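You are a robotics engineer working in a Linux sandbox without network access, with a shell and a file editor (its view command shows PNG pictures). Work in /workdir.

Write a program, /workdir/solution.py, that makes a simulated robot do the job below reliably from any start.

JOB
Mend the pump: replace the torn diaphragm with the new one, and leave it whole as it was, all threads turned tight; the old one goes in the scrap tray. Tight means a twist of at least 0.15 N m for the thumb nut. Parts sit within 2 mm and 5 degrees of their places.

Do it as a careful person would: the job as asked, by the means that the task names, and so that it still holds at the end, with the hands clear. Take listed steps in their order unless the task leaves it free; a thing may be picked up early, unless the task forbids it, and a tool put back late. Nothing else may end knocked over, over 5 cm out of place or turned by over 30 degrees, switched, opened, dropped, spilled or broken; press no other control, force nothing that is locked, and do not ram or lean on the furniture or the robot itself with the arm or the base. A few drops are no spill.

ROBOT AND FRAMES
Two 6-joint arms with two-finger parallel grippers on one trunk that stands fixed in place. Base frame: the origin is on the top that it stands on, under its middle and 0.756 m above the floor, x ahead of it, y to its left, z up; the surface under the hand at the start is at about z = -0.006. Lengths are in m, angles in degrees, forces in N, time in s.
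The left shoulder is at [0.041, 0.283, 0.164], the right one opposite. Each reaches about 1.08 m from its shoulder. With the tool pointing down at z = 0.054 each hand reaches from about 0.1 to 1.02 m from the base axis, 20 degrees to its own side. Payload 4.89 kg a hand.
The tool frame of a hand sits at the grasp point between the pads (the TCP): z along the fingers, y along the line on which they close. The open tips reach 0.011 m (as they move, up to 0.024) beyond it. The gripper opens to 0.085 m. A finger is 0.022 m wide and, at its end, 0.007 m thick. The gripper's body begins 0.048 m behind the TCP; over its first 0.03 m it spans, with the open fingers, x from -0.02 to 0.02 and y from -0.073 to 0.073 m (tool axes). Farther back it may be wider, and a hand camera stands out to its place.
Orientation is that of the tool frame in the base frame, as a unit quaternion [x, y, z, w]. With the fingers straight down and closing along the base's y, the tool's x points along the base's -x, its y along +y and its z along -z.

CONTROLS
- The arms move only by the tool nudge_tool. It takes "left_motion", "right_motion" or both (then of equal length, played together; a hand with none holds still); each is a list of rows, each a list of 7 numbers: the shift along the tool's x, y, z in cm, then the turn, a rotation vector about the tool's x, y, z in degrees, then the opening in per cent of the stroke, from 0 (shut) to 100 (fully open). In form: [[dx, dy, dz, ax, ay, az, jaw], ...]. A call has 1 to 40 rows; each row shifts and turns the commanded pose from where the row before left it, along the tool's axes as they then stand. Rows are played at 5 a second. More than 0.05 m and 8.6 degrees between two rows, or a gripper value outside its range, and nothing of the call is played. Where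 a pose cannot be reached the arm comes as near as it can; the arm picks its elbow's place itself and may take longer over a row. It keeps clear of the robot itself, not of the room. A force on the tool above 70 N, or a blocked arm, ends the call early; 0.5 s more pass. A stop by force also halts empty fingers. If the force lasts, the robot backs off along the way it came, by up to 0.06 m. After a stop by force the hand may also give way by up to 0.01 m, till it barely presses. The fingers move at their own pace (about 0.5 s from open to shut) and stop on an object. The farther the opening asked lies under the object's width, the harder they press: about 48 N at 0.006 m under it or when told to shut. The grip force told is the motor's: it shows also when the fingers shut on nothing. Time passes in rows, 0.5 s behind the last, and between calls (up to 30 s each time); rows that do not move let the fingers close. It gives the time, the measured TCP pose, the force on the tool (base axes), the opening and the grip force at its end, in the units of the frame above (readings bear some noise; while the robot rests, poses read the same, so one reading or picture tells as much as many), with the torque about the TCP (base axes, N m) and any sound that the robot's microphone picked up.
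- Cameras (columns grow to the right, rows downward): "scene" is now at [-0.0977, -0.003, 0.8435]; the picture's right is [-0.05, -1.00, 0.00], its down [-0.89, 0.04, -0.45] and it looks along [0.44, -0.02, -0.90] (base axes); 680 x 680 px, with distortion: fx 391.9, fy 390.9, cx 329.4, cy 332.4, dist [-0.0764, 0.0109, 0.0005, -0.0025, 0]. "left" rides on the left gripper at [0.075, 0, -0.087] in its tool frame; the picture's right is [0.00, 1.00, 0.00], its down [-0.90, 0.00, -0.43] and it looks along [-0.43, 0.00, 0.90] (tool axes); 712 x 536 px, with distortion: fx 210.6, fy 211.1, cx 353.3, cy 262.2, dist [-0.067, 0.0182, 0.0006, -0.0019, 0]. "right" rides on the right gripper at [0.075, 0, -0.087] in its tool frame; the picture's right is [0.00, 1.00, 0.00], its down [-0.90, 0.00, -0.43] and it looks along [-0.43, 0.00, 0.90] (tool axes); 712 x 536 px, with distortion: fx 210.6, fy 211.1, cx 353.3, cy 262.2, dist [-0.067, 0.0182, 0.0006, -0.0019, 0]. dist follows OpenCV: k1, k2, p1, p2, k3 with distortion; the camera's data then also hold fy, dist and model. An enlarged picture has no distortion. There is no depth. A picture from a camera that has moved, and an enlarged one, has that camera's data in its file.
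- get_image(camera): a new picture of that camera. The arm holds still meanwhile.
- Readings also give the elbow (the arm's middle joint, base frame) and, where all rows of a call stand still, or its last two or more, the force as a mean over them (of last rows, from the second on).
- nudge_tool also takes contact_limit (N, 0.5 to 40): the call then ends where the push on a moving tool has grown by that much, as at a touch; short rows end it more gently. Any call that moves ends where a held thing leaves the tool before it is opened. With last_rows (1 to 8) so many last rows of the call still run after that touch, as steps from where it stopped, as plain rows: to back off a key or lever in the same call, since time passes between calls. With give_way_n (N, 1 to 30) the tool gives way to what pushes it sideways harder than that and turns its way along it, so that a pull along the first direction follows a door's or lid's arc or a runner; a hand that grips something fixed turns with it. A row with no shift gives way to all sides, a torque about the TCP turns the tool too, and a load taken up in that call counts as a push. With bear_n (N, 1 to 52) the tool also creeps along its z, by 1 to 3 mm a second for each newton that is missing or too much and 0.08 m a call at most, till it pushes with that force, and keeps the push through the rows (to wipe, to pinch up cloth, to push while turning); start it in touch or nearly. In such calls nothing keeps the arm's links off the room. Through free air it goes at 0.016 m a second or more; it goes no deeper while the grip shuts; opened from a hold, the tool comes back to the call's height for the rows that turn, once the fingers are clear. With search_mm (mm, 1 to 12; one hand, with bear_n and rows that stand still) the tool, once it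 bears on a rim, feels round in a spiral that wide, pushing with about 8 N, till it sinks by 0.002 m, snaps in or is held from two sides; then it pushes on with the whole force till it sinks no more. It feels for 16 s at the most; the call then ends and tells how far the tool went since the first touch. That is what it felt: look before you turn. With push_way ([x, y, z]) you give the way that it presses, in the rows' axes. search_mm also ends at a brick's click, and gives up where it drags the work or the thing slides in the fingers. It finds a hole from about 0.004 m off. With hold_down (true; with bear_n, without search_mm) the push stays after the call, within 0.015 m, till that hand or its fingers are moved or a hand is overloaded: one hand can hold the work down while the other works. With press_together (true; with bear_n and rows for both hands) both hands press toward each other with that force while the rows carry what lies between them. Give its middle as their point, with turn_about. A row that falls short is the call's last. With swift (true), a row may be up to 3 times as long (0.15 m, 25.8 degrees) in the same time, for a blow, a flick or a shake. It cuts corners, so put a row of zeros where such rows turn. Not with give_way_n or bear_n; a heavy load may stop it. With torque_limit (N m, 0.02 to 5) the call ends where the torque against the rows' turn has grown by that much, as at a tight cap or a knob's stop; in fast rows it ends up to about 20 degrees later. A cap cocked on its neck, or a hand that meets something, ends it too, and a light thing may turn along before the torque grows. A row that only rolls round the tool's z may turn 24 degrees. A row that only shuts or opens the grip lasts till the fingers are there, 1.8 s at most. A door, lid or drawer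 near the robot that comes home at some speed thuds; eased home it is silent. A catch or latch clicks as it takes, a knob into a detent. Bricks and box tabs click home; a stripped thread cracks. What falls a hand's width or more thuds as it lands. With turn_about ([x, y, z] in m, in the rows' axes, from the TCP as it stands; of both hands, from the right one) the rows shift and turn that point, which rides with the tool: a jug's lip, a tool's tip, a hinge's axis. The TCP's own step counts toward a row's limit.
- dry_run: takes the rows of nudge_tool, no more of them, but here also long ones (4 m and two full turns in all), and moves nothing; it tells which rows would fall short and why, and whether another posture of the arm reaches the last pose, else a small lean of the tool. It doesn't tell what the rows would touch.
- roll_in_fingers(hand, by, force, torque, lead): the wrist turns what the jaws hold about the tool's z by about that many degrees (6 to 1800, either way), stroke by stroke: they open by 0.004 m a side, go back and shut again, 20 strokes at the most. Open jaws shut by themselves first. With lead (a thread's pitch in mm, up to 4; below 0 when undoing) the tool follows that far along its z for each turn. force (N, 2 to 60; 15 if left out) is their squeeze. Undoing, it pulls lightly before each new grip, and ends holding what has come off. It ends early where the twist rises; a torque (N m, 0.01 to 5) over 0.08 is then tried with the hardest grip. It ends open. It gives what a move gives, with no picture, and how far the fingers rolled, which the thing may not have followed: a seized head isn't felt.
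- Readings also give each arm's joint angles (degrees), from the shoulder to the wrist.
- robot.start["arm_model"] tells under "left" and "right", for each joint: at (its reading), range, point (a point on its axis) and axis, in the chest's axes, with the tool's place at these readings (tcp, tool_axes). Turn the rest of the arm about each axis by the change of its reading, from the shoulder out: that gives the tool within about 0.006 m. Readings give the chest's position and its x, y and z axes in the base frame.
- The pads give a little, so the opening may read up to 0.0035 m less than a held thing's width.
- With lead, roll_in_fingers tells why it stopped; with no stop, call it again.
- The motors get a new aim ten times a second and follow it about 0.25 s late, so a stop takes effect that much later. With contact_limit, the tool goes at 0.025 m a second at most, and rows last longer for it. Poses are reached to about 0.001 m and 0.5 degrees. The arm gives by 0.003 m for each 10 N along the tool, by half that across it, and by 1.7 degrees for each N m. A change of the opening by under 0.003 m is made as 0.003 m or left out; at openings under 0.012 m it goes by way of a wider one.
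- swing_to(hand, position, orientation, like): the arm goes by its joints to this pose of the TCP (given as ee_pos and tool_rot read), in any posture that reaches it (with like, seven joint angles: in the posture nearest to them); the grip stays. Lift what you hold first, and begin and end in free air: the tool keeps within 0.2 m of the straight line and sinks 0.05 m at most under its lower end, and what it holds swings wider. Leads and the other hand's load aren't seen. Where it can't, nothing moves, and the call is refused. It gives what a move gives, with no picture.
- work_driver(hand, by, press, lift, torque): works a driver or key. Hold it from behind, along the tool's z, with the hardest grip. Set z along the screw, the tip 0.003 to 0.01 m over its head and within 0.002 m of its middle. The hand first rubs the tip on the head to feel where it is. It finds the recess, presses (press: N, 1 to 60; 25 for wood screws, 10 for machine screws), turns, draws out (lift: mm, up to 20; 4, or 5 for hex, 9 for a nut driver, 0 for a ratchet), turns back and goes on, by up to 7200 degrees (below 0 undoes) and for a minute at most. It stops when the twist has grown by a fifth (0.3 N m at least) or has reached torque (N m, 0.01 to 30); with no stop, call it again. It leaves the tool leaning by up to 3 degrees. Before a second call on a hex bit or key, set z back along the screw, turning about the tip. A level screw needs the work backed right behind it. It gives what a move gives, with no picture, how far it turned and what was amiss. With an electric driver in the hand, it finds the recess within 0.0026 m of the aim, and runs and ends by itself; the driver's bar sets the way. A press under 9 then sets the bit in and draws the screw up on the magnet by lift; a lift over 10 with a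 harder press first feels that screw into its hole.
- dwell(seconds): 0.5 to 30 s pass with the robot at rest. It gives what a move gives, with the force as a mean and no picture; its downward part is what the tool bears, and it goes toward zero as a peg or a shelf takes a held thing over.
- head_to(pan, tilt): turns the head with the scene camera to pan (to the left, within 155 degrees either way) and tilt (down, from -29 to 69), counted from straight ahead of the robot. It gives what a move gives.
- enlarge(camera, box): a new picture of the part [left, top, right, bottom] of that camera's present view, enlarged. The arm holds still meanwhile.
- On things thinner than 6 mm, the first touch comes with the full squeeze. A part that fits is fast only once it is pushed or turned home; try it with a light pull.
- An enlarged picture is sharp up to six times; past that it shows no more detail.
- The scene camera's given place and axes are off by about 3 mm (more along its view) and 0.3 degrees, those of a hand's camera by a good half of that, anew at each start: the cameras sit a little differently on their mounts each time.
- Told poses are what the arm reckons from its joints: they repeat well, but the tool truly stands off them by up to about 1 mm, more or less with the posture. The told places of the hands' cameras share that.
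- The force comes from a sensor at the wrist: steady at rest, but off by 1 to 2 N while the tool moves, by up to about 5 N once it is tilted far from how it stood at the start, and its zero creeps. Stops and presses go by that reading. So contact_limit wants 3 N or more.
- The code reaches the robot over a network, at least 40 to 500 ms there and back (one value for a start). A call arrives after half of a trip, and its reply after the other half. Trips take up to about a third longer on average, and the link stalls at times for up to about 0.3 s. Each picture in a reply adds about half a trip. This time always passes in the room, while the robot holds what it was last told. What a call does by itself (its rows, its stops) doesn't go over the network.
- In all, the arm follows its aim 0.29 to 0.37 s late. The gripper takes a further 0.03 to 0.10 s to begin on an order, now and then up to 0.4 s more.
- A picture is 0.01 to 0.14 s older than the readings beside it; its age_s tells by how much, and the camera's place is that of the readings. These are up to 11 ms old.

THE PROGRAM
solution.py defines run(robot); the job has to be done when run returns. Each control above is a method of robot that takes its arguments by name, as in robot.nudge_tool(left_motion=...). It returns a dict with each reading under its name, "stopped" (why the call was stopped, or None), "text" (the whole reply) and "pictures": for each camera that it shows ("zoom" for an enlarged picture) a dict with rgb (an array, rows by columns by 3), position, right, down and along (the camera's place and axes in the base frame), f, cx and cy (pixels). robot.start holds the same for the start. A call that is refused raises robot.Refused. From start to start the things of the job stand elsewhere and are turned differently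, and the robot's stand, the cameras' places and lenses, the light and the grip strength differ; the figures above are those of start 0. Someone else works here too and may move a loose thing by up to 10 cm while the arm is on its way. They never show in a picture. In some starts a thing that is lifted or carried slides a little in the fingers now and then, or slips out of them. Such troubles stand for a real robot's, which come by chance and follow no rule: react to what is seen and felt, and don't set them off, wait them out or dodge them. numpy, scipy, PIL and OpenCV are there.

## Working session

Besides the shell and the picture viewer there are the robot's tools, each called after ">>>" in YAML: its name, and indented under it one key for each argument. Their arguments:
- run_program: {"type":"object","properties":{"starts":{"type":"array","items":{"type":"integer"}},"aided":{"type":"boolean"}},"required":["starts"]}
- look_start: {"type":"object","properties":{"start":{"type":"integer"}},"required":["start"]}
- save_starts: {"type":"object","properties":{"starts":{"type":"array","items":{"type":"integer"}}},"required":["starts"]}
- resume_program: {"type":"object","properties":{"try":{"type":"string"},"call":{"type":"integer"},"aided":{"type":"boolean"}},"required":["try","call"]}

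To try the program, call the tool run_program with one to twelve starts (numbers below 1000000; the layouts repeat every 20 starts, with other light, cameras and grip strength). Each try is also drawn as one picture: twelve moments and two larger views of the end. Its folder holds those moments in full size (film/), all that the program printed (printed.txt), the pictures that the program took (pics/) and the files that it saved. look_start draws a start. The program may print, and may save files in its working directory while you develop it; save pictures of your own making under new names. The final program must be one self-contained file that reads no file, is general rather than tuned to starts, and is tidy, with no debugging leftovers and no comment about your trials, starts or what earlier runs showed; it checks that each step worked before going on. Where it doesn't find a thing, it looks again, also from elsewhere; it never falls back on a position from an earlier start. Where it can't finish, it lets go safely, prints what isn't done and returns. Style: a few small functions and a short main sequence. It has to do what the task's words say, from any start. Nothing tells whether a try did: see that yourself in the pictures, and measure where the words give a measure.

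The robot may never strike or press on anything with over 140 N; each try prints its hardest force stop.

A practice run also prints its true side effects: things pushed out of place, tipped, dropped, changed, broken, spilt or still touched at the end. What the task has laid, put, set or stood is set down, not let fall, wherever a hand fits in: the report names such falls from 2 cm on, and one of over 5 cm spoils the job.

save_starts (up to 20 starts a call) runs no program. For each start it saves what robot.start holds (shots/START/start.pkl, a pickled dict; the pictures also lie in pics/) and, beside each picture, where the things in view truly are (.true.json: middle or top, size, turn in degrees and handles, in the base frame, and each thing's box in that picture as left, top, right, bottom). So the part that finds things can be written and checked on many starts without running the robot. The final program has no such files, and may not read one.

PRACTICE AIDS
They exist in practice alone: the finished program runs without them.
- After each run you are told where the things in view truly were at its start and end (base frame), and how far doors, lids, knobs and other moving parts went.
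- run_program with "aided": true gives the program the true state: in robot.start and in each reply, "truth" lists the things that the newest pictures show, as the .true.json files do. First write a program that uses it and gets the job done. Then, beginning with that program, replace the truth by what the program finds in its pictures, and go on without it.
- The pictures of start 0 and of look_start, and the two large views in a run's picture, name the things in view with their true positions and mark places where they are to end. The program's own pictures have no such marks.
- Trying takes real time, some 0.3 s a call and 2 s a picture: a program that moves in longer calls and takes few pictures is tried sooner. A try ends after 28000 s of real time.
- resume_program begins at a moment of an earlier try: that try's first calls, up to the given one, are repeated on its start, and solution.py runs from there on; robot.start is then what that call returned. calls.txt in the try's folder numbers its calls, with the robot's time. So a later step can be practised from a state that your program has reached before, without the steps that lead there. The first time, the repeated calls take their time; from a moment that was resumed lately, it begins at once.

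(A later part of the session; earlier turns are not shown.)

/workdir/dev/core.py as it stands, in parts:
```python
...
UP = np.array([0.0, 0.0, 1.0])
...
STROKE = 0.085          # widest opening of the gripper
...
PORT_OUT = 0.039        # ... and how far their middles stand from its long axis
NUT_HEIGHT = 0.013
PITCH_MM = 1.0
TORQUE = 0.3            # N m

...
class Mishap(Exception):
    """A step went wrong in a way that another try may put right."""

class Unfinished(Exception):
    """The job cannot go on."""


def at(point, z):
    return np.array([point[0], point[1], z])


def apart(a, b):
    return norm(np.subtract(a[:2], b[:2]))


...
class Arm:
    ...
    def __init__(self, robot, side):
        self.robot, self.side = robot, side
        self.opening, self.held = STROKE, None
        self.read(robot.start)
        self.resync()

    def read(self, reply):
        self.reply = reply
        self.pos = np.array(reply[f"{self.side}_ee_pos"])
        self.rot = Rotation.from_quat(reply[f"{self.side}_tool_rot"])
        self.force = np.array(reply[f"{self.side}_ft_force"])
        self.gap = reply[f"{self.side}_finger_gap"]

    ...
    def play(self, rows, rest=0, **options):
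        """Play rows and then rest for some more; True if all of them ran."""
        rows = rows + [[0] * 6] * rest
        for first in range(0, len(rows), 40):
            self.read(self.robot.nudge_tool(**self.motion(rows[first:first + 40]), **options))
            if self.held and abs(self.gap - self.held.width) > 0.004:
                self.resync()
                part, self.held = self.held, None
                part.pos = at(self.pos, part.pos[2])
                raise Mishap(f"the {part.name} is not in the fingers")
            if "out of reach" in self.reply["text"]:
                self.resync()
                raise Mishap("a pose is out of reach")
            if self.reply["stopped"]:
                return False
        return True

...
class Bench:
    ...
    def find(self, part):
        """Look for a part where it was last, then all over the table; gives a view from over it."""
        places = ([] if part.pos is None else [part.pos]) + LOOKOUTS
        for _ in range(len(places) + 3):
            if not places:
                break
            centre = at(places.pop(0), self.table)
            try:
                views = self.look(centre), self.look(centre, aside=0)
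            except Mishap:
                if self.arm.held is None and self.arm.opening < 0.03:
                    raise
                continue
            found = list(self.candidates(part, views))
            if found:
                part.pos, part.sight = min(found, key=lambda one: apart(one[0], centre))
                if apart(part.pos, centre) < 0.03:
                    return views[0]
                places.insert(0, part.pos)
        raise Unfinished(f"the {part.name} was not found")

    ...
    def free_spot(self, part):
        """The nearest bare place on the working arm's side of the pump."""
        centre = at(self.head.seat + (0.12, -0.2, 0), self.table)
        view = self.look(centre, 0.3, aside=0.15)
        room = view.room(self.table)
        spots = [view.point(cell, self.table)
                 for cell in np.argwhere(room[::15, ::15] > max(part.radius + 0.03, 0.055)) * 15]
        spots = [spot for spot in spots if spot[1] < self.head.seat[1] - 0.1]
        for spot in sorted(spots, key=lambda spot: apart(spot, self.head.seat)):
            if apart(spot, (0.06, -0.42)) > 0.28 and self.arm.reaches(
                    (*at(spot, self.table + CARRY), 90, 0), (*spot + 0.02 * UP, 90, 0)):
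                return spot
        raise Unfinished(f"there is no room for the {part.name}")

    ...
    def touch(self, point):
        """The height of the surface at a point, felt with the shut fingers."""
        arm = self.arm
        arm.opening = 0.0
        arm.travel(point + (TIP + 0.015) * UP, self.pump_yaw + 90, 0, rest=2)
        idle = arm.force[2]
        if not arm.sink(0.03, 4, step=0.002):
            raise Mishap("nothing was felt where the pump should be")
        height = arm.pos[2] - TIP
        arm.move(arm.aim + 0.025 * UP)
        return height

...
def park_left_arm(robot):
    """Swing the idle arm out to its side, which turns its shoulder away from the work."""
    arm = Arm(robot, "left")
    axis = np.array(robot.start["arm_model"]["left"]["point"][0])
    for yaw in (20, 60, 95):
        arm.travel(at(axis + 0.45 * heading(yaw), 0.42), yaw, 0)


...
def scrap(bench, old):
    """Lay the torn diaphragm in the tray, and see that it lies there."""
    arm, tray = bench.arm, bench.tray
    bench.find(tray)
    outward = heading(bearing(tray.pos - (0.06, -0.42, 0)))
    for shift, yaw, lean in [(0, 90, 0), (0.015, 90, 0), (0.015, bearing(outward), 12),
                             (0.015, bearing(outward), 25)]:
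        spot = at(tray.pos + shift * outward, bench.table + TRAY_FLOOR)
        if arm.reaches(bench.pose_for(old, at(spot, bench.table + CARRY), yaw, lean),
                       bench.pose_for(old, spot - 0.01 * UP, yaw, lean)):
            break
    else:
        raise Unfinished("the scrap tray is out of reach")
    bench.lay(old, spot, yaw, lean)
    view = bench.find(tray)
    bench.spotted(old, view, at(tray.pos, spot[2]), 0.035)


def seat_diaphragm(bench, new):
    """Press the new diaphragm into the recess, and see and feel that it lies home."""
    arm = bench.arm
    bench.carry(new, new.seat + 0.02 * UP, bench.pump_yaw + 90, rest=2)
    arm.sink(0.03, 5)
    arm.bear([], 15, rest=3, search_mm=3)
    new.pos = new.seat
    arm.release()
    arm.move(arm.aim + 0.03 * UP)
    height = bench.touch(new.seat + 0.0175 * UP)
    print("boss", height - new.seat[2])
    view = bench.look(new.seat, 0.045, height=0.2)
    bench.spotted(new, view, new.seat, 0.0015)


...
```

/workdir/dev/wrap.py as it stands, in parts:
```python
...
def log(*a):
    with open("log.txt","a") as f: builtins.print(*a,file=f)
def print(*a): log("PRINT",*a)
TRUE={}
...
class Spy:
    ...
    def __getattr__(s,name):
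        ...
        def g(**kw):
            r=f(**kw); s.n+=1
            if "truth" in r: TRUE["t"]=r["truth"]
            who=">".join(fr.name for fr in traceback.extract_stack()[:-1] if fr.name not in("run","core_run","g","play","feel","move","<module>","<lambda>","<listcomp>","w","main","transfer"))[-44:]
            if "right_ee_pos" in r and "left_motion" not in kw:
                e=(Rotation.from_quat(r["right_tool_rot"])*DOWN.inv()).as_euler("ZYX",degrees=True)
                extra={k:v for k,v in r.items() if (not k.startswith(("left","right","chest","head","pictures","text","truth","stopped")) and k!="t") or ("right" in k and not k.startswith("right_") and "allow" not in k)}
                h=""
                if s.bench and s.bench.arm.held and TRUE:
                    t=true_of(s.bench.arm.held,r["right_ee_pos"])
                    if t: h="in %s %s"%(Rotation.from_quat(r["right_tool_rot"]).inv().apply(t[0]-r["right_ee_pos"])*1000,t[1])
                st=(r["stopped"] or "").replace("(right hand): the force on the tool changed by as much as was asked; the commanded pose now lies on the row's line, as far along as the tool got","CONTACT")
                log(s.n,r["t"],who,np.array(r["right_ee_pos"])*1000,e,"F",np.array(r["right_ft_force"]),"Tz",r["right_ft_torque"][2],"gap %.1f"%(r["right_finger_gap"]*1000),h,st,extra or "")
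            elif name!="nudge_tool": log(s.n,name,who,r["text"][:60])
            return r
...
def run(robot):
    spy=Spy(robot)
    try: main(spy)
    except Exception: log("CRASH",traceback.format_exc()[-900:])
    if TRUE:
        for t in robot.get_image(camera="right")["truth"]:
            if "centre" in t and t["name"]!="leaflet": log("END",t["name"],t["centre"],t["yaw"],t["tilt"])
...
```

```bash
cd /workdir && sed -e 's/_run_module_as_main>_run_code>//' runs/011_start0/log.txt | tail -75 | cut -c1-230
```

```text
197 688.8 run_module_as_main>_run_code>seat_head>touch [235.9  -2.9 172.7] [84.4 -0.3  0.3] F [ 0.1 -0.4  0.4] Tz -0.01 gap 0.0   
EST touch -0.10000000000000286
198 690.5 main>_run_code>fit_nut>pick>find>look>travel [235.9  -3.7 313.8] [84.4  0.   0.2] F [-0.3  0.1  0.1] Tz 0.0 gap 38.1   
199 692.5 main>_run_code>fit_nut>pick>find>look>travel [146.  -37.7 314.2] [89.8 -0.4  0.1] F [-0.5  0.2  0.6] Tz 0.0 gap 38.1   
200 enlarge s_main>_run_code>fit_nut>pick>find>look>view 2.22 times; it has an f, cx and cy of its own
201 694.4 main>_run_code>fit_nut>pick>find>look>travel [ 145.5 -112.6  313. ] [89.8 -0.5  0. ] F [-0.5  0.1  0.4] Tz 0.01 gap 38.1   
202 enlarge s_main>_run_code>fit_nut>pick>find>look>view 2.70 times; it has an f, cx and cy of its own
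EST find thumb nut [ 146.9 -113.1   -4.3] err [ 0.9 -0.1  1.7] (0, -95.0) [90.  22.7 22.7]
203 dry_run in>_run_code>fit_nut>pick>best_grasp>reaches every row is in reach
204 696.1 module_as_main>_run_code>fit_nut>pick>travel [ 147.2 -113.5  313.7] [89.8  0.1  0.1] F [-0.6  0.1  0.2] Tz 0.01 gap 38.1   
205 698.8 module_as_main>_run_code>fit_nut>pick>travel [ 146.4 -113.2   72.3] [89.8  0.1  0.1] F [-0.3 -0.4  0.8] Tz 0.01 gap 38.1   
206 enlarge n_module_as_main>_run_code>fit_nut>pick>view 7.90 times; it has an f, cx and cy of its own
207 700.2 fit_nut>pick [ 146.4 -113.2   40. ] [89.8  0.2  0.1] F [-0.4 -0.2  0.8] Tz 0.01 gap 38.1   
208 702.4 fit_nut>pick [ 146.3 -113.2   19.9] [89.8  0.1  0.1] F [-1.  -0.3  1.4] Tz 0.01 gap 38.1   
209 704.6 ule_as_main>_run_code>fit_nut>pick>grip>jaws [ 146.3 -113.2   20. ] [89.8  0.1  0.1] F [-0.6 -0.6  1.6] Tz 0.01 gap 22.0 in [-0.2  0.3 26. ] 0  
EST pick thumb nut [ 146.5 -112.7   -6.3] err [ 0.5  0.3 -0.3] (0, -95.0) [90.  26.5 22.5]
210 706.4 ain>_run_code>fit_nut>start_nut>carry>travel [ 145.9 -113.1  174.5] [89.8 -0.1 -0.1] F [-0.5 -0.6 -0.1] Tz 0.0 gap 22.0 in [-1.1 -0.1 26.5] 0  
211 710.2 ain>_run_code>fit_nut>start_nut>carry>travel [240.1  35.6 175. ] [-169.8    0.    -0.1] F [-0.4 -0.5  0.2] Tz 0.01 gap 22.0 in [-1.2  0.4 26. ] 0  
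212 711.6 le_as_main>_run_code>fit_nut>start_nut>carry [240.1  35.5 174.9] [-169.9    0.    -0.1] F [-0.3 -0.5  0.2] Tz 0.0 gap 22.0 in [-1.2  0.4 25.9] 0  
213 714.7 ule_as_main>_run_code>fit_nut>start_nut>sink [240.4  35.7 156.4] [-169.9    0.    -0.2] F [-0.5  0.1  1.7] Tz 0.0 gap 22.0 in [-1.5  0.5 26.4] 0 stopped in row 12 CONTACT {'stopped in row 12 (right hand)': "the force on 
214 719.5 ule_as_main>_run_code>fit_nut>start_nut>bear [240.2  35.5 156.3] [-169.4    0.6   -0.3] F [0.1 1.1 1.9] Tz 0.03 gap 22.0 in [-1.5  0.4 26.3] 0 stopped in row 3 (right hand): it sank and bears again, or is held from two s
215 726.8 ule_as_main>_run_code>fit_nut>start_nut>bear [239.   36.1 155.4] [-65.2   0.2   0.4] F [-3.3 -0.9  4. ] Tz 0.04 gap 21.7 in [-1.1 -0.7 26.4] 0  
216 729.2 n_module_as_main>_run_code>fit_nut>start_nut [239.1  36.1 155.4] [-65.2   0.3   0.2] F [ 0.  -0.3 -5.2] Tz 0.03 gap 21.7 in [-1.1 -0.7 26.4] 0  
217 731.1 ain>_run_code>fit_nut>start_nut>release>jaws [239.1  36.1 155.3] [-65.2   0.3   0.2] F [-0.2 -0.7  0.7] Tz 0.01 gap 38.5   
218 738.5 run_module_as_main>_run_code>fit_nut>tighten [239.3  36.3 154.1] [149.5   0.    0.1] F [-0.1 -0.7  0.4] Tz 0.01 gap 38.5   
219 804.4 odule_as_main>_run_code>fit_nut>tighten>roll [239.2  35.6 150.9] [-99.8  -0.    0.6] F [ 0.1 -1.   0.8] Tz -0.01 gap 32.5   {'fingers rolled': 1150.0, 'strokes': 7}
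220 812.9 run_module_as_main>_run_code>fit_nut>tighten [239.1  35.4 154.4] [150.2  -0.1   0. ] F [-0.2 -0.4  0.2] Tz 0.0 gap 38.5   
221 873.9 odule_as_main>_run_code>fit_nut>tighten>roll [239.4  35.5 152.2] [12.4  0.1  0.2] F [-0.1 -0.3  0.7] Tz 0.0 gap 32.5  the twist at the wrist rose to the torque asked for {'fingers rolled': 738.0, 'strokes': 7}
222 875.6 run_module_as_main>_run_code>fit_nut>tighten [239.6  35.8 181.9] [12.4  0.  -0.1] F [ 0.  -0.1  0.5] Tz 0.0 gap 38.5   
223 878.6 _main>_run_code>fit_nut>tighten>touch>travel [239.5  35.8 182.1] [84.1  0.1 -0.1] F [ 0.3 -0.8  0.7] Tz 0.0 gap 0.0   
224 880.1 _main>_run_code>fit_nut>tighten>touch>travel [239.4  35.9 175.9] [84.   0.1 -0.1] F [ 0.  -0.7  0.7] Tz 0.01 gap 0.0   
225 882.7 as_main>_run_code>fit_nut>tighten>touch>sink [239.4  35.7 160.5] [84.   0.1 -0.1] F [-0.1 -1.2  2.5] Tz 0.01 gap 0.0  stopped in row 10 CONTACT {'stopped in row 10 (right hand)': "the force on the tool changed by as much
226 883.8 dule_as_main>_run_code>fit_nut>tighten>touch [239.1  35.5 185.4] [84.   0.1 -0.1] F [-0.2 -0.5  1. ] Tz -0.02 gap 0.0   
EST touch -0.20000000000000573
227 885.4 main>_run_code>fit_nut>pick>find>look>travel [239.6  35.6 313.9] [84.  -0.  -0.2] F [-0.1 -0.5  0.2] Tz -0.01 gap 38.1   
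228 887.3 main>_run_code>fit_nut>pick>find>look>travel [236.  -52.5 313.4] [90.3 -0.2 -0. ] F [-0.1 -0.2  0.6] Tz 0.0 gap 38.1   
229 enlarge s_main>_run_code>fit_nut>pick>find>look>view 2.22 times; it has an f, cx and cy of its own
230 889.2 main>_run_code>fit_nut>pick>find>look>travel [ 236.8 -127.8  313.9] [90.3 -0.2 -0. ] F [ 0.1 -0.5  0.8] Tz 0.0 gap 38.1   
231 enlarge s_main>_run_code>fit_nut>pick>find>look>view 2.70 times; it has an f, cx and cy of its own
EST find thumb nut [ 236.7 -128.6   -5.8] err [ 0.7 -0.6  0.2] (0, -97.0) [90.  22.7 22.7]
232 dry_run in>_run_code>fit_nut>pick>best_grasp>reaches every row is in reach
233 892.6 module_as_main>_run_code>fit_nut>pick>travel [ 236.9 -128.7  313.5] [29.8  0.2  0.3] F [ 0.1 -0.9  0.9] Tz 0.0 gap 38.1   
234 895.2 module_as_main>_run_code>fit_nut>pick>travel [ 236.  -128.6   70.8] [29.9  0.   0. ] F [-0.5 -0.6  0.8] Tz 0.02 gap 38.1   
235 enlarge n_module_as_main>_run_code>fit_nut>pick>view 5.76 times; it has an f, cx and cy of its own
236 896.6 fit_nut>pick [ 236.6 -129.2   40.5] [29.9  0.   0. ] F [-0.3 -0.8  1. ] Tz 0.01 gap 38.1   
237 898.8 fit_nut>pick [ 236.6 -129.1   20.5] [29.9  0.   0. ] F [-0.1 -0.9  1.5] Tz 0.0 gap 38.1   
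238 901.0 ule_as_main>_run_code>fit_nut>pick>grip>jaws [ 236.6 -129.1   20.5] [29.9  0.   0. ] F [-0.1 -1.   1.5] Tz 0.01 gap 21.7 in [ 0.5  0.4 26.5] 1  
EST pick thumb nut [ 236.2 -128.6   -6.3] err [ 0.2  0.4 -0.3] (1, -96.0) [24.2 26.6 22.7]
239 902.6 ain>_run_code>fit_nut>start_nut>carry>travel [ 236.6 -129.7  175.2] [29.9  0.   0. ] F [-0.2 -0.5  0.3] Tz 0.0 gap 21.7 in [ 0.7  0.  27.2] 1  
240 908.1 ain>_run_code>fit_nut>start_nut>carry>travel [232.  -41.  175.3] [-169.9   -0.1   -0.1] F [-0.1 -1.   0.3] Tz 0.0 gap 21.7 in [ 0.   0.1 27.3] 1  
241 909.5 le_as_main>_run_code>fit_nut>start_nut>carry [232.1 -41.  175.3] [-170.    -0.1   -0.1] F [ 0.  -1.1  0.1] Tz 0.0 gap 21.7 in [-0.   0.  27.3] 1  
242 912.5 ule_as_main>_run_code>fit_nut>start_nut>sink [231.9 -40.2 156.6] [-170.    -0.2   -0.2] F [-0.2 -0.3  1.4] Tz 0.0 gap 21.7 in [ 0.2 -0.1 26.6] 0 stopped in row 12 CONTACT {'stopped in row 12 (right hand)': "the force on 
243 918.3 ule_as_main>_run_code>fit_nut>start_nut>bear [231.6 -40.2 156.4] [-170.5    0.7    0.2] F [ 0.  -1.2  1.8] Tz 0.0 gap 21.7 in [ 0.1 -0.2 26.4] 0 stopped in row 3 (right hand): it sank and bears again, or is held from two
244 925.5 ule_as_main>_run_code>fit_nut>start_nut>bear [231.6 -39.9 155.6] [-66.5  -0.4   0.3] F [ 0.2 -0.4  4.3] Tz 0.03 gap 21.7 in [-0.1  0.2 26.6] 0  
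245 928.0 n_module_as_main>_run_code>fit_nut>start_nut [231.6 -39.9 155.6] [-66.4  -0.4   0.3] F [ 0.5  0.5 -4.5] Tz -0.01 gap 21.7 in [-0.1  0.2 26.6] 0  
246 929.9 ain>_run_code>fit_nut>start_nut>release>jaws [231.6 -39.9 155.6] [-66.4  -0.4   0.3] F [ 0.1 -0.4  1.6] Tz 0.01 gap 38.5   
247 937.3 run_module_as_main>_run_code>fit_nut>tighten [231.4 -39.8 154.3] [149.8   0.2  -0.3] F [-0.5 -0.8  1.2] Tz 0.0 gap 38.5   
248 1003.3 odule_as_main>_run_code>fit_nut>tighten>roll [231.7 -40.1 151. ] [-99.8  -0.4  -0. ] F [ 0.1 -0.1  0.9] Tz 0.01 gap 32.5   {'fingers rolled': 1150.0, 'strokes': 7}
249 1011.7 run_module_as_main>_run_code>fit_nut>tighten [232.1 -39.9 154.6] [150.   -0.1  -0.2] F [ 0.  -1.   0.9] Tz -0.01 gap 38.5   
250 1071.8 odule_as_main>_run_code>fit_nut>tighten>roll [231.8 -39.9 152.4] [21.5 -0.8 -0.1] F [ 0.  -0.9  1.2] Tz 0.0 gap 33.3  the twist at the wrist rose to the torque asked for {'fingers rolled': 738.0, 'strokes': 7}
251 1073.5 run_module_as_main>_run_code>fit_nut>tighten [231.6 -39.8 182.8] [21.5 -0.8 -0.1] F [ 0.  -0.7  0.6] Tz -0.01 gap 38.5   
252 1076.2 _main>_run_code>fit_nut>tighten>touch>travel [232.  -41.4 182.4] [84.1 -0.2 -0.1] F [-0.2 -0.7  1.2] Tz 0.01 gap 0.0   
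253 1077.6 _main>_run_code>fit_nut>tighten>touch>travel [231.9 -41.3 175.4] [84.1 -0.2 -0.1] F [-0.5 -0.9  1.7] Tz 0.0 gap 0.0   
254 1080.3 as_main>_run_code>fit_nut>tighten>touch>sink [232.2 -41.  160.7] [84.1 -0.1 -0.1] F [ 0.2 -0.7  2.1] Tz 0.01 gap 0.0  stopped in row 10 CONTACT {'stopped in row 10 (right hand)': "the force on the tool changed by as muc
255 1081.4 dule_as_main>_run_code>fit_nut>tighten>touch [232.  -41.3 185.8] [84.5  0.3  0.3] F [ 0.2 -0.6  0.6] Tz 0.0 gap 0.0   
EST touch 0.0
PRINT The pump is mended and both nuts are tight.
256 1083.0 clear_hand [232.8 -40.5 313.8] [84.4  0.   0.2] F [-0.4 -0.9  1. ] Tz -0.01 gap 0.0   
END new diaphragm [0.236, -0.003, 0.085] -62.0 0
END valve plate [0.236, -0.003, 0.093] -96.0 0
END head cover [0.245, -0.004, 0.114] -96.0 0
END thumb nut [0.239, 0.035, 0.13] -17.0 0
END thumb nut [0.232, -0.04, 0.13] 38.0 0
END torn diaphragm [0.353, -0.16, 0.006] -90.0 0
END scrap tray [0.352, -0.16, 0.006] -100.0 0
```

```bash
cd /workdir && python - <<'EOF'
import re
p='dev/core.py'; s=open(p).read()
def rep(a,b,n=1):
    global s
    assert s.count(a)>=1,a
    s=s.replace(a,b)
rep('''class Unfinished(Exception):''','''class OutOfReach(Mishap):
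    """The arm fell short of a pose."""


class Unfinished(Exception):''')
rep('raise Mishap("a pose is out of reach")','raise OutOfReach("a pose is out of reach")')
rep('''            except Mishap:
                if self.arm.held is None and self.arm.opening < 0.03:
                    raise
                continue''','''            except OutOfReach:
                continue''')
rep('''        idle = arm.force[2]
''','')
rep('''        self.opening, self.held = STROKE, None
''','''        self.foot = np.array(robot.start["arm_model"][side]["point"][0])
        self.opening, self.held = STROKE, None
''')
rep('apart(spot, (0.06, -0.42))','apart(spot, self.arm.foot)')
rep('tray.pos - (0.06, -0.42, 0)','tray.pos - arm.foot')
rep('''    axis = np.array(robot.start["arm_model"]["left"]["point"][0])
''','')
rep('at(axis + 0.45','at(arm.foot + 0.45')
rep('''    height = bench.touch(new.seat + 0.0175 * UP)
    print("boss", height - new.seat[2])
''','''    top = new.seat + DIAPHRAGM_HEIGHT * UP
    if abs(bench.touch(top) - top[2]) > 0.0012:
        raise Mishap("the new diaphragm is not down in its recess")
''')
rep('''NUT_HEIGHT = 0.013
''','''NUT_HEIGHT = 0.013
DIAPHRAGM_HEIGHT = 0.0175
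''')
open(p,'w').write(s)
p='dev/wrap.py'; s=open(p).read()
rep('"w","main","transfer")','"w","main","transfer","_run_module_as_main","_run_code")')
rep('''"truth","stopped")) and k!="t") or ("right" in k and not k.startswith("right_") and "allow" not in k)}''','''"truth","stopped")) and k!="t") or ("right" in k and not k.startswith(("right_","stopped")) and "allow" not in k)}''')
rep('''def print(*a): log("PRINT",*a)''','''def print(*a): log("PRINT",*a); builtins.print(*a)''')
rep('''log("CRASH",traceback.format_exc()[-900:])''','''print("CRASH",traceback.format_exc()[-900:])''')
open(p,'w').write(s)
EOF
cat dev/core.py dev/wrap.py > solution.py && python -c "import solution"
```

```text
(no output)
```

>>> run_program:
  starts: [101,103,105,107,109,110,111,112,115,116,117,118]
  aided: true

```text
start 101: the program ran to its end; ended at 753 s after 258 calls; force stops 0; side effects: none; picture: runs/012_start101/film.png
truly, at the start (base frame, m): new diaphragm middle [0.222, 0.043, 0.001], turned -175.0 degrees; valve plate middle [0.251, -0.108, 0.091], turned -94.0 degrees; head cover middle [0.26, -0.108, 0.112], turned -94.0 degrees; thumb nut middle [0.254, -0.07, 0.128], turned -94.0 degrees; thumb nut middle [0.248, -0.145, 0.128], turned -94.0 degrees; scrap top [0.322, -0.368, -0.004], turned -119.0 degrees; leaflet middle [0.446, 0.216, 0.125], turned -88.0 degrees
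truly, at the end (base frame, m): new diaphragm middle [0.251, -0.108, 0.084], turned -118.0 degrees; valve plate middle [0.251, -0.108, 0.091], turned -94.0 degrees; head cover middle [0.261, -0.109, 0.112], turned -94.0 degrees; thumb nut middle [0.416, -0.217, -0.002], turned -93.0 degrees; thumb nut middle [0.341, -0.217, -0.002], turned -104.0 degrees; torn diaphragm middle [0.322, -0.368, 0.005], turned -90.0 degrees; scrap top [0.322, -0.368, -0.004], turned -119.0 degrees; scrap tray middle [0.322, -0.368, 0.004], turned -119.0 degrees
Stopped: the thumb nut was not found. Not done: fit and tighten the second nut; fit and tighten the first nut.

start 103: the program ran to its end; ended at 1017 s after 254 calls; force stops 0; side effects: none; picture: runs/012_start103/film.png
truly, at the start (base frame, m): new diaphragm middle [0.097, 0.135, 0.001], turned -78.0 degrees; valve plate middle [0.219, 0.062, 0.092], turned -86.0 degrees; head cover middle [0.229, 0.062, 0.113], turned -86.0 degrees; thumb nut middle [0.216, 0.1, 0.129], turned -86.0 degrees; thumb nut middle [0.222, 0.024, 0.129], turned -86.0 degrees; scrap top [0.319, -0.156, -0.003], turned -100.0 degrees; leaflet middle [0.426, 0.42, 0.125], turned -85.0 degrees; scrap tray middle [0.319, -0.156, 0.005], turned -100.0 degrees
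truly, at the end (base frame, m): valve plate middle [0.219, 0.062, 0.092], turned -86.0 degrees; head cover middle [0.229, 0.062, 0.113], turned -86.0 degrees; thumb nut middle [0.216, 0.1, 0.129], turned -13.0 degrees; thumb nut middle [0.222, 0.024, 0.129], turned 53.0 degrees; torn diaphragm middle [0.32, -0.156, 0.005], turned -90.0 degrees; scrap top [0.319, -0.156, -0.003], turned -100.0 degrees; scrap tray middle [0.319, -0.156, 0.005], turned -100.0 degrees
The pump is mended and both nuts are tight.

start 105: the program ran to its end; ended at 1106 s after 312 calls; force stops 0; side effects: none; picture: runs/012_start105/film.png
truly, at the start (base frame, m): new diaphragm middle [0.228, 0.121, 0.005], turned 128.0 degrees; valve plate middle [0.158, -0.002, 0.095], turned -93.0 degrees; head cover middle [0.168, -0.003, 0.116], turned -93.0 degrees; thumb nut middle [0.16, 0.036, 0.132], turned -93.0 degrees; thumb nut middle [0.156, -0.04, 0.132], turned -93.0 degrees; scrap top [0.068, -0.189, 0.0], turned -70.0 degrees; leaflet middle [0.476, 0.171, 0.129], turned -79.0 degrees
truly, at the end (base frame, m): new diaphragm middle [0.158, -0.003, 0.088], turned -145.0 degrees; valve plate middle [0.158, -0.002, 0.095], turned -93.0 degrees; head cover middle [0.168, -0.002, 0.116], turned -93.0 degrees; thumb nut middle [0.16, 0.036, 0.132], turned 16.0 degrees; thumb nut middle [0.156, -0.04, 0.132], turned -40.0 degrees; torn diaphragm middle [0.068, -0.172, 0.009], turned -96.0 degrees; scrap top [0.068, -0.189, 0.0], turned -70.0 degrees; scrap tray middle [0.068, -0.189, 0.008], turned -70.0 degrees; leaflet middle [0.476, 0.171, 0.129], turned -79.0 degrees
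Trying again: the thumb nut is not in the fingers.
Trying again: the thumb nut could only be taken aslant.
While setting it down: a pose is out of reach.
Trying again: the thumb nut has not caught its thread.
The pump is mended and both nuts are tight.

start 107: the program ran to its end; ended at 1124 s after 292 calls; force stops 0; side effects: none; picture: runs/012_start107/film.png
truly, at the start (base frame, m): new diaphragm middle [0.482, 0.122, 0.007], turned -139.0 degrees; valve plate middle [0.242, 0.093, 0.097], turned -93.0 degrees; head cover middle [0.252, 0.093, 0.118], turned -93.0 degrees; thumb nut middle [0.245, 0.131, 0.135], turned -93.0 degrees; thumb nut middle [0.24, 0.055, 0.135], turned -93.0 degrees; scrap top [0.393, -0.128, 0.002], turned -110.0 degrees; leaflet middle [0.573, 0.398, 0.131], turned -89.0 degrees; scrap tray middle [0.393, -0.128, 0.011], turned -110.0 degrees
truly, at the end (base frame, m): new diaphragm middle [0.242, 0.094, 0.09], turned -142.0 degrees; valve plate middle [0.243, 0.093, 0.097], turned -93.0 degrees; head cover middle [0.252, 0.093, 0.118], turned -93.0 degrees; thumb nut middle [0.245, 0.131, 0.135], turned 64.0 degrees; thumb nut middle [0.24, 0.055, 0.135], turned -20.0 degrees; torn diaphragm middle [0.393, -0.128, 0.011], turned -90.0 degrees; scrap top [0.393, -0.128, 0.002], turned -110.0 degrees; scrap tray middle [0.393, -0.128, 0.011], turned -110.0 degrees
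Trying again: the thumb nut has not caught its thread.
While setting it down: the thumb nut is not in the fingers.
The pump is mended and both nuts are tight.

start 109: the program ran to its end; ended at 1012 s after 243 calls; force stops 0; side effects: none; picture: runs/012_start109/film.png
truly, at the start (base frame, m): new diaphragm middle [0.156, 0.108, 0.006], turned -13.0 degrees; valve plate middle [0.263, 0.076, 0.096], turned -93.0 degrees; head cover middle [0.272, 0.075, 0.117], turned -93.0 degrees; thumb nut middle [0.265, 0.114, 0.134], turned -93.0 degrees; thumb nut middle [0.261, 0.038, 0.134], turned -93.0 degrees; scrap top [0.25, -0.124, 0.001], turned -175.0 degrees; leaflet middle [0.56, 0.217, 0.13], turned -101.0 degrees
truly, at the end (base frame, m): valve plate middle [0.263, 0.076, 0.096], turned -93.0 degrees; head cover middle [0.272, 0.076, 0.117], turned -93.0 degrees; thumb nut middle [0.265, 0.114, 0.134], turned -56.0 degrees; thumb nut middle [0.261, 0.038, 0.134], turned -76.0 degrees; torn diaphragm middle [0.251, -0.124, 0.01], turned -91.0 degrees; scrap top [0.25, -0.124, 0.001], turned -175.0 degrees; scrap tray middle [0.25, -0.124, 0.01], turned -175.0 degrees; leaflet middle [0.56, 0.217, 0.13], turned -101.0 degrees
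The pump is mended and both nuts are tight.

start 110: the program ran to its end; ended at 1031 s after 249 calls; force stops 0; side effects: none; picture: runs/012_start110/film.png
truly, at the start (base frame, m): new diaphragm middle [0.077, 0.079, 0.005], turned -45.0 degrees; valve plate middle [0.199, 0.052, 0.095], turned -84.0 degrees; head cover middle [0.209, 0.053, 0.116], turned -84.0 degrees; thumb nut middle [0.195, 0.09, 0.132], turned -84.0 degrees; thumb nut middle [0.203, 0.014, 0.132], turned -84.0 degrees; scrap top [0.36, -0.084, 0.0], turned -82.0 degrees; leaflet middle [0.408, 0.406, 0.128], turned -100.0 degrees; scrap tray middle [0.36, -0.084, 0.008], turned -82.0 degrees
truly, at the end (base frame, m): valve plate middle [0.199, 0.052, 0.095], turned -84.0 degrees; head cover middle [0.208, 0.053, 0.116], turned -84.0 degrees; thumb nut middle [0.195, 0.09, 0.132], turned 49.0 degrees; thumb nut middle [0.203, 0.014, 0.132], turned -7.0 degrees; torn diaphragm middle [0.361, -0.085, 0.009], turned -90.0 degrees; scrap top [0.36, -0.084, 0.0], turned -82.0 degrees; scrap tray middle [0.36, -0.084, 0.008], turned -82.0 degrees
The pump is mended and both nuts are tight.

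start 111: the program ran to its end; ended at 1113 s after 298 calls; force stops 0; side effects: none; picture: runs/012_start111/film.png
truly, at the start (base frame, m): new diaphragm middle [0.122, 0.092, 0.003], turned 0.0 degrees; valve plate middle [0.226, 0.074, 0.094], turned -87.0 degrees; head cover middle [0.235, 0.074, 0.115], turned -87.0 degrees; thumb nut middle [0.224, 0.112, 0.131], turned -87.0 degrees; thumb nut middle [0.228, 0.036, 0.131], turned -87.0 degrees; scrap top [0.234, -0.172, -0.001], turned -66.0 degrees; leaflet middle [0.434, 0.411, 0.127], turned -89.0 degrees
truly, at the end (base frame, m): valve plate middle [0.226, 0.074, 0.094], turned -87.0 degrees; head cover middle [0.236, 0.074, 0.115], turned -87.0 degrees; thumb nut middle [0.224, 0.112, 0.131], turned -28.0 degrees; thumb nut middle [0.228, 0.036, 0.131], turned -11.0 degrees; torn diaphragm middle [0.235, -0.172, 0.007], turned -90.0 degrees; scrap top [0.234, -0.172, -0.001], turned -66.0 degrees; scrap tray middle [0.234, -0.172, 0.007], turned -66.0 degrees
Trying again: the thumb nut has not caught its thread.
While setting it down: the thumb nut is not in the fingers.
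Trying again: the thumb nut is not in the fingers.
The pump is mended and both nuts are tight.

start 112: the program ran to its end; ended at 1023 s after 259 calls; force stops 0; side effects: none; picture: runs/012_start112/film.png
truly, at the start (base frame, m): new diaphragm middle [0.132, 0.143, 0.003], turned 120.0 degrees; valve plate middle [0.189, 0.002, 0.093], turned -92.0 degrees; head cover middle [0.198, 0.001, 0.114], turned -92.0 degrees; thumb nut middle [0.19, 0.04, 0.131], turned -92.0 degrees; thumb nut middle [0.187, -0.036, 0.131], turned -92.0 degrees; scrap top [0.165, -0.215, -0.002], turned -92.0 degrees; leaflet middle [0.436, 0.144, 0.127], turned -82.0 degrees
truly, at the end (base frame, m): valve plate middle [0.189, 0.002, 0.093], turned -92.0 degrees; head cover middle [0.198, 0.002, 0.114], turned -92.0 degrees; thumb nut middle [0.19, 0.04, 0.131], turned -46.0 degrees; thumb nut middle [0.187, -0.036, 0.131], turned -33.0 degrees; torn diaphragm middle [0.172, -0.201, 0.007], turned -117.0 degrees; scrap top [0.165, -0.215, -0.002], turned -92.0 degrees; scrap tray middle [0.165, -0.215, 0.007], turned -92.0 degrees; leaflet middle [0.436, 0.144, 0.127], turned -82.0 degrees
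The pump is mended and both nuts are tight.

start 115: the program ran to its end; ended at 1093 s after 251 calls; force stops 0; side effects: none; picture: runs/012_start115/film.png
truly, at the start (base frame, m): new diaphragm middle [0.121, 0.058, 0.001], turned 142.0 degrees; valve plate middle [0.242, 0.037, 0.091], turned -90.0 degrees; head cover middle [0.252, 0.037, 0.112], turned -90.0 degrees; thumb nut middle [0.243, 0.075, 0.129], turned -90.0 degrees; thumb nut middle [0.242, -0.001, 0.129], turned -90.0 degrees; scrap top [0.353, -0.181, -0.004], turned -88.0 degrees; leaflet middle [0.5, 0.343, 0.125], turned -103.0 degrees; scrap tray middle [0.353, -0.181, 0.005], turned -88.0 degrees
truly, at the end (base frame, m): valve plate middle [0.242, 0.038, 0.091], turned -90.0 degrees; head cover middle [0.252, 0.038, 0.112], turned -90.0 degrees; thumb nut middle [0.243, 0.075, 0.129], turned -12.0 degrees; thumb nut middle [0.242, -0.001, 0.129], turned -14.0 degrees; torn diaphragm middle [0.354, -0.181, 0.005], turned -90.0 degrees; scrap top [0.353, -0.181, -0.004], turned -88.0 degrees; scrap tray middle [0.353, -0.181, 0.005], turned -88.0 degrees
The pump is mended and both nuts are tight.

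start 116: the program ran to its end; ended at 1224 s after 313 calls; force stops 0; side effects: none; picture: runs/012_start116/film.png
truly, at the start (base frame, m): new diaphragm middle [0.337, 0.174, 0.004], turned -88.0 degrees; valve plate middle [0.238, 0.085, 0.095], turned -88.0 degrees; head cover middle [0.248, 0.085, 0.116], turned -88.0 degrees; thumb nut middle [0.237, 0.123, 0.132], turned -88.0 degrees; thumb nut middle [0.24, 0.047, 0.132], turned -88.0 degrees; scrap top [0.404, -0.101, 0.0], turned -101.0 degrees; leaflet middle [0.559, 0.333, 0.128], turned -81.0 degrees; scrap tray middle [0.404, -0.101, 0.008], turned -101.0 degrees
truly, at the end (base frame, m): new diaphragm middle [0.238, 0.086, 0.087], turned 96.0 degrees; valve plate middle [0.238, 0.085, 0.095], turned -88.0 degrees; head cover middle [0.248, 0.086, 0.116], turned -88.0 degrees; thumb nut middle [0.237, 0.123, 0.132], turned 2.0 degrees; thumb nut middle [0.24, 0.047, 0.132], turned 13.0 degrees; torn diaphragm middle [0.404, -0.101, 0.008], turned -90.0 degrees; scrap top [0.404, -0.101, 0.0], turned -101.0 degrees; scrap tray middle [0.404, -0.101, 0.008], turned -101.0 degrees
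Trying again: the thumb nut has not caught its thread.
While setting it down: the thumb nut is not in the fingers.
Trying again: the thumb nut has not caught its thread.
While setting it down: the thumb nut is not in the fingers.
The pump is mended and both nuts are tight.

start 117: the program ran to its end; ended at 91 s after 62 calls; force stops 0; side effects: none; picture: runs/012_start117/film.png
truly, at the start (base frame, m): new diaphragm middle [0.126, 0.258, 0.008], turned 110.0 degrees; valve plate middle [0.233, 0.034, 0.098], turned -87.0 degrees; head cover middle [0.242, 0.035, 0.119], turned -87.0 degrees; thumb nut middle [0.231, 0.072, 0.136], turned -87.0 degrees; thumb nut middle [0.235, -0.004, 0.136], turned -87.0 degrees; scrap top [0.188, -0.18, 0.003], turned -103.0 degrees; leaflet middle [0.428, 0.366, 0.132], turned -79.0 degrees
truly, at the end (base frame, m): new diaphragm middle [0.126, 0.258, 0.008], turned 110.0 degrees; valve plate middle [0.233, 0.034, 0.098], turned -87.0 degrees; head cover middle [0.242, 0.035, 0.119], turned -87.0 degrees; thumb nut middle [0.231, 0.072, 0.136], turned -87.0 degrees; thumb nut middle [0.235, -0.004, 0.136], turned -87.0 degrees; scrap top [0.188, -0.18, 0.003], turned -103.0 degrees; scrap tray middle [0.188, -0.18, 0.012], turned -103.0 degrees
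Stopped: the new diaphragm was not found. Not done: find the pump, the new diaphragm and the tray; take the first nut off; take the second nut off; lift the head off; scrap the torn diaphragm; fit the new diaphragm; put the head back; fit and tighten the second nut; fit and tighten the first nut.

start 118: the program ran to its end; ended at 83 s after 62 calls; force stops 0; side effects: none; picture: runs/012_start118/film.png
truly, at the start (base frame, m): new diaphragm middle [0.245, 0.252, 0.003], turned 48.0 degrees; valve plate middle [0.181, 0.033, 0.093], turned -90.0 degrees; head cover middle [0.19, 0.033, 0.114], turned -90.0 degrees; thumb nut middle [0.181, 0.071, 0.131], turned -90.0 degrees; thumb nut middle [0.18, -0.005, 0.131], turned -90.0 degrees; scrap top [0.315, -0.118, -0.002], turned -119.0 degrees; leaflet middle [0.467, 0.318, 0.127], turned -79.0 degrees; scrap tray middle [0.315, -0.118, 0.007], turned -119.0 degrees
truly, at the end (base frame, m): new diaphragm middle [0.245, 0.252, 0.003], turned 48.0 degrees; valve plate middle [0.181, 0.033, 0.093], turned -90.0 degrees; head cover middle [0.19, 0.033, 0.114], turned -90.0 degrees; thumb nut middle [0.181, 0.071, 0.131], turned -90.0 degrees; thumb nut middle [0.18, -0.005, 0.131], turned -90.0 degrees; scrap top [0.315, -0.118, -0.002], turned -119.0 degrees; scrap tray middle [0.315, -0.118, 0.007], turned -119.0 degrees
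Stopped: the new diaphragm was not found. Not done: find the pump, the new diaphragm and the tray; take the first nut off; take the second nut off; lift the head off; scrap the torn diaphragm; fit the new diaphragm; put the head back; fit and tighten the second nut; fit and tighten the first nut.
```

```bash
cd /workdir; for s in 101 117 118; do echo == $s; grep -E "^(EST|PRINT|CRASH)" runs/012_start$s/log.txt | cut -c1-200; done; tail -42 runs/012_start117/log.txt | head -34| cut -c1-160
```

```text
== 101
EST touch -5.391721553683338
EST calib [0.5 1.  4.6] [-0.12, 0.07, -0.17] res [0.19, 0.08, -0.02, -0.19, 0.15, -0.11, -0.16, 0.12, -0.16, 0.09] [ 247.9 -145.4  129.1]
EST find new diaphragm [222.   43.2  -9.5] err [-0.   0.2 -1.5] (0, -175.0) [180.   49.9  49.3]
EST find scrap tray [ 321.1 -368.4  -12.2] err [-0.9 -0.4 -4.2] (0, -119.0) [ 60.9 131.3 111.6]
EST free_spot thumb nut [ 340.7 -217.4   -8.4] err None None None
EST find thumb nut [ 247.9 -145.7  120.7] err [-0.1 -0.7 -1.3] (0, -94.0) [45.  19.2 19.2]
EST pick thumb nut [ 247.9 -145.4  121.6] err [-0.1 -0.4 -0.4] (0, -94.0) [85.4 26.7 22.3]
EST free_spot thumb nut [ 415.7 -217.4   -8.4] err None None None
EST find thumb nut [253.7 -69.4 122.2] err [-0.3  0.6  0.2] (0, -94.0) [45. 20. 20.]
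EST pick thumb nut [253.5 -69.3 121.6] err [-0.5  0.7 -0.4] (0, -94.0) [94.8 26.9 22.2]
EST free_spot head [ 520.7 -217.4   -8.4] err None None None
EST find head [ 251.5 -107.5   80.4] err [0.5 0.5 0.4] (0, -94.0) [-4.9 13.   8.5]
EST pick head [ 250.7 -107.4   79.6] err [ 0.7  0.6 -0.4] (0, -94.0) [-4.3 14.3  9. ]
EST find torn diaphragm [ 250.9 -107.8   75.1] err [-0.1  0.2  0.1] (0, -94.0) [90.  52.7 52.1]
EST pick torn diaphragm [ 250.7 -107.4   74.6] err [ 0.7  0.6 -0.4] (0, -94.0) [90.  52.9 52.6]
EST find scrap tray [ 321.2 -368.6  -11.4] err [-0.8 -0.6 -3.4] (0, -119.0) [ 60.9 131.3 111.7]
EST find scrap tray [ 321.3 -368.6  -12.1] err [-0.7 -0.6 -4.1] (0, -119.0) [ 60.9 131.3 111.6]
EST find new diaphragm [221.8  43.4 -10.9] err [-0.2  0.4 -2.9] (0, -175.0) [180.   49.9  49.3]
EST pick new diaphragm [221.4  43.1  -8.4] err [-0.6 -0.9 -0.4] (0, -175.0) [180.   52.4  51.8]
EST touch -0.19999999999999185
EST find head [ 521.3 -217.3  -11.9] err [ 0.3 -0.3 -3.9] (0, -94.0) [-5.  12.5  7.9]
EST pick head [ 521.5 -217.3  -11.6] err [ 0.5 -0.3 -3.6] (0, -94.0) [-3.3 12.7  9.6]
EST touch -0.19999999999999185
PRINT Stopped: the thumb nut was not found. Not done: fit and tighten the second nut; fit and tighten the first nut.
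== 117
EST touch -3.841681010270576
EST calib [-0.7 -1.   0.7] [0.08, -0.07, 0.05] res [-0.08, 0.03, -0.07, -0.0, -0.15, 0.04, 0.15, -0.04, 0.14, -0.02] [235.   -4.  136.3]
PRINT Stopped: the new diaphragm was not found. Not done: find the pump, the new diaphragm and the tray; take the first nut off; take the second nut off; lift the head off; scrap the torn diaphragm; f
== 118
EST touch 5.490783630801133
EST calib [ 0.7  0.  -1.4] [-0.16, 0.08, 0.06] res [-0.02, -0.03, -0.04, 0.05, -0.04, -0.03, 0.04, 0.03, 0.07, -0.02] [180.2  -5.2 131.5]
PRINT Stopped: the new diaphragm was not found. Not done: find the pump, the new diaphragm and the tray; take the first nut off; take the second nut off; lift the head off; scrap the torn diaphragm; f
27 49.8 survey>find>look>travel [231.  147.4 319.3] [89.8 -0.2 -0.2] F [-0.1 -0.1  0.3] Tz -0.03 gap 38.1   
28 51.4 survey>find>look>travel [250.4  74.8 318.3] [89.8 -0.2 -0.1] F [ 0.1 -0.4  0.7] Tz -0.02 gap 38.1   
29 enlarge survey>find>look>view 2.22 times; it has an f, cx and cy of its own
30 53.1 survey>find>look>travel [249.7  -0.3 318.9] [90.3  0.2 -0.1] F [-0.1 -0.1  0. ] Tz -0.01 gap 38.1   
31 enlarge survey>find>look>view 2.73 times; it has an f, cx and cy of its own
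32 56.1 survey>find>look>travel [199.8 274.3 318.7] [89.8  0.   0.2] F [ 0.1 -0.5  0.9] Tz -0.01 gap 38.1   
33 enlarge survey>find>look>view 2.24 times; it has an f, cx and cy of its own
34 57.9 survey>find>look>travel [200.6 199.8 318.7] [89.8  0.   0. ] F [-0.7 -0.6  0.7] Tz 0.0 gap 38.1   
35 enlarge survey>find>look>view 2.72 times; it has an f, cx and cy of its own
36 59.8 survey>find>look>travel [159.4 273.3 318.8] [89.8  0.2 -0. ] F [ 0.2 -0.5  1.8] Tz 0.0 gap 38.1   {'right hand out of reach, approached as far as the ar
37 63.1 survey>find>look>travel [ 271.  -124.9  318. ] [89.8  0.   0.2] F [-0.6 -0.5 -0.1] Tz 0.0 gap 38.1   
38 enlarge survey>find>look>view 2.23 times; it has an f, cx and cy of its own
39 64.9 survey>find>look>travel [ 271.5 -199.1  318.2] [90.4  0.   0. ] F [ 0.5 -0.4  0.5] Tz -0.01 gap 38.1   
40 enlarge survey>find>look>view 2.72 times; it has an f, cx and cy of its own
41 67.7 survey>find>look>travel [ 80.4 -75.  318.2] [90.4  0.   0. ] F [ 0.4 -0.3  0.9] Tz -0.01 gap 38.1   
42 enlarge survey>find>look>view 2.22 times; it has an f, cx and cy of its own
43 69.5 survey>find>look>travel [  80.2 -150.4  318.3] [89.8  0.1  0.1] F [-0.3  0.3  0.7] Tz -0.01 gap 38.1   
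44 enlarge survey>find>look>view 2.72 times; it has an f, cx and cy of its own
45 72.9 survey>find>look>travel [ 80.3 195.8 318.8] [89.8 -0.1 -0.1] F [-0.1 -0.8  0.9] Tz -0.01 gap 38.1   
46 enlarge survey>find>look>view 2.22 times; it has an f, cx and cy of its own
47 74.7 survey>find>look>travel [ 80.1 119.8 319.1] [89.8 -0.1 -0.1] F [-0.4  0.3  0.4] Tz -0.01 gap 38.1   
48 enlarge survey>find>look>view 2.72 times; it has an f, cx and cy of its own
49 78.3 survey>find>look>travel [450.1 225.5 319.6] [89.8 -0.1 -0.1] F [-1.1 -0.6 -0.1] Tz 0.0 gap 38.1   
50 enlarge survey>find>look>view 2.23 times; it has an f, cx and cy of its own
51 80.1 survey>find>look>travel [449.5 150.5 319.3] [89.8 -0.1 -0.1] F [-0.7 -0.7  0.5] Tz -0.01 gap 38.1   
52 enlarge survey>find>look>view 2.72 times; it has an f, cx and cy of its own
53 82.5 survey>find>look>travel [470.6  -5.1 319.3] [90.4 -0.1 -0.1] F [-0.9 -0.8  0.9] Tz -0.05 gap 38.1   
54 enlarge survey>find>look>view 2.22 times; it has an f, cx and cy of its own
55 84.3 survey>find>look>travel [470.5 -79.3 318.8] [89.9 -0.2  0. ] F [-0.4 -0.1  0.6] Tz 0.01 gap 38.1   
56 enlarge survey>find>look>view 2.70 times; it has an f, cx and cy of its own
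57 87.1 survey>find>look>travel [ 420.6 -274.7  318.9] [89.9 -0.2  0. ] F [-1.2  0.   0.9] Tz 0.0 gap 38.1   
58 enlarge survey>find>look>view 2.23 times; it has an f, cx and cy of its own
59 88.9 survey>find>look>travel [ 420.9 -349.9  319. ] [89.9 -0.2  0. ] F [ 0.1 -0.1  0.7] Tz -0.03 gap 38.1   
60 enlarge survey>find>look>view 2.72 times; it has an f, cx and cy of its own
```

```bash
cd /workdir && grep -h "out of reach" runs/012_start11[78]/log.txt runs/012_start105/log.txt | cut -c1-500; echo; sed -n '/^19[89] /,/^21[0-5] /p' runs/012_start101/log.txt | cut -c1-200 | head -30; tail -5 runs/012_start101/log.txt
```

```text
36 59.8 survey>find>look>travel [159.4 273.3 318.8] [89.8  0.2 -0. ] F [ 0.2 -0.5  1.8] Tz 0.0 gap 38.1   {'right hand out of reach, approached as far as the arm can': 'row 3 (row 3: the arm would meet the other arm; short by 0.03 m and 0.0 degrees)'}
36 54.9 survey>find>look>travel [233.8 294.9 313.3] [90.2  0.1 -0.1] F [-0.4 -0.9 -0.4] Tz -0.03 gap 38.0   {'right hand out of reach, approached as far as the arm can': 'row 4 (row 4: the arm would meet the other arm; short by 0.034 m and 0.0 degrees)'}
263 881.1 fit_nut>clear_hand>lay>carry [ 188.2 -133.4   66. ] [ 90.  -20.1   0.3] F [1.7 0.7 1. ] Tz 0.03 gap 21.6 in [ 5.3  0.1 30. ] 0  {'right hand out of reach, approached as far as the arm can': "row 4 (row 4: the arm would meet the robot's body; short by 0.01 m and 0.0 degrees)"}
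PRINT While setting it down: a pose is out of reach.

198 enlarge pick>find>look>view 2.73 times; it has an f, cx and cy of its own
EST find head [ 521.3 -217.3  -11.9] err [ 0.3 -0.3 -3.9] (0, -94.0) [-5.  12.5  7.9]
199 dry_run pick>best_grasp>reaches every row is in reach
200 667.6 pick>travel [ 521.2 -217.4  311.9] [85.1  0.1 -0.1] F [ 0.1  1.  -0.4] Tz 0.0 gap 70.5   
201 670.3 pick>travel [ 521.2 -217.    64.6] [85.1  0.1 -0.1] F [-0.7  0.6  0.6] Tz 0.0 gap 70.5   
202 enlarge pick>view 2.47 times; it has an f, cx and cy of its own
203 671.9 pick [ 521.5 -216.8   55.1] [86.6  0.1 -0.1] F [-0.7  0.4 -0.5] Tz 0.0 gap 70.5   
204 674.9 pick [ 521.5 -216.9   15.3] [86.6  0.1 -0.1] F [-0.9  0.4  0.3] Tz 0.0 gap 70.5   
205 676.4 pick>grip>jaws [ 521.2 -216.9   15.4] [86.5  0.   0.2] F [-2.7  0.9 -0.2] Tz -0.02 gap 54.1 in [ 0.1  0.1 23.4] 0  
EST pick head [ 521.5 -217.3  -11.6] err [ 0.5 -0.3 -3.6] (0, -94.0) [-3.3 12.7  9.6]
206 678.1 seat_head>carry>travel [ 521.8 -217.6  173.8] [86.5 -0.2  0.2] F [-0.5  0.7 -5.5] Tz -0.01 gap 54.1 in [ 0.5  0.7 23.8] 0  
207 680.5 seat_head>carry>travel [ 250.8 -106.9  174.8] [86.  -0.2  0. ] F [-0.1  0.7 -4.9] Tz 0.01 gap 54.1 in [ 1.2  0.7 23.8] 0  
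208 682.0 seat_head>carry [ 251. -107.  174.] [86.  -0.2  0. ] F [ 0.4  0.5 -4.4] Tz -0.01 gap 54.1 in [ 1.1 -0.1 24. ] 0  
209 686.9 seat_head>sink [ 251.5 -107.1  103.9] [86.  -0.1  0.1] F [-0.3  0.5 -2.3] Tz 0.01 gap 54.1 in [ 1.   0.4 23.9] 0 stopped in row 19 CONTACT 
210 688.3 seat_head>release>jaws [ 251.4 -107.1  103.9] [85.5 -0.2  0. ] F [-0.9  0.3 -0.2] Tz -0.01 gap 70.7   
END head cover [0.261, -0.109, 0.112] -94.0 0
END thumb nut [0.416, -0.217, -0.002] -93.0 0
END thumb nut [0.341, -0.217, -0.002] -104.0 0
END torn diaphragm [0.322, -0.368, 0.005] -90.0 0
END scrap tray [0.322, -0.368, 0.004] -119.0 0
```

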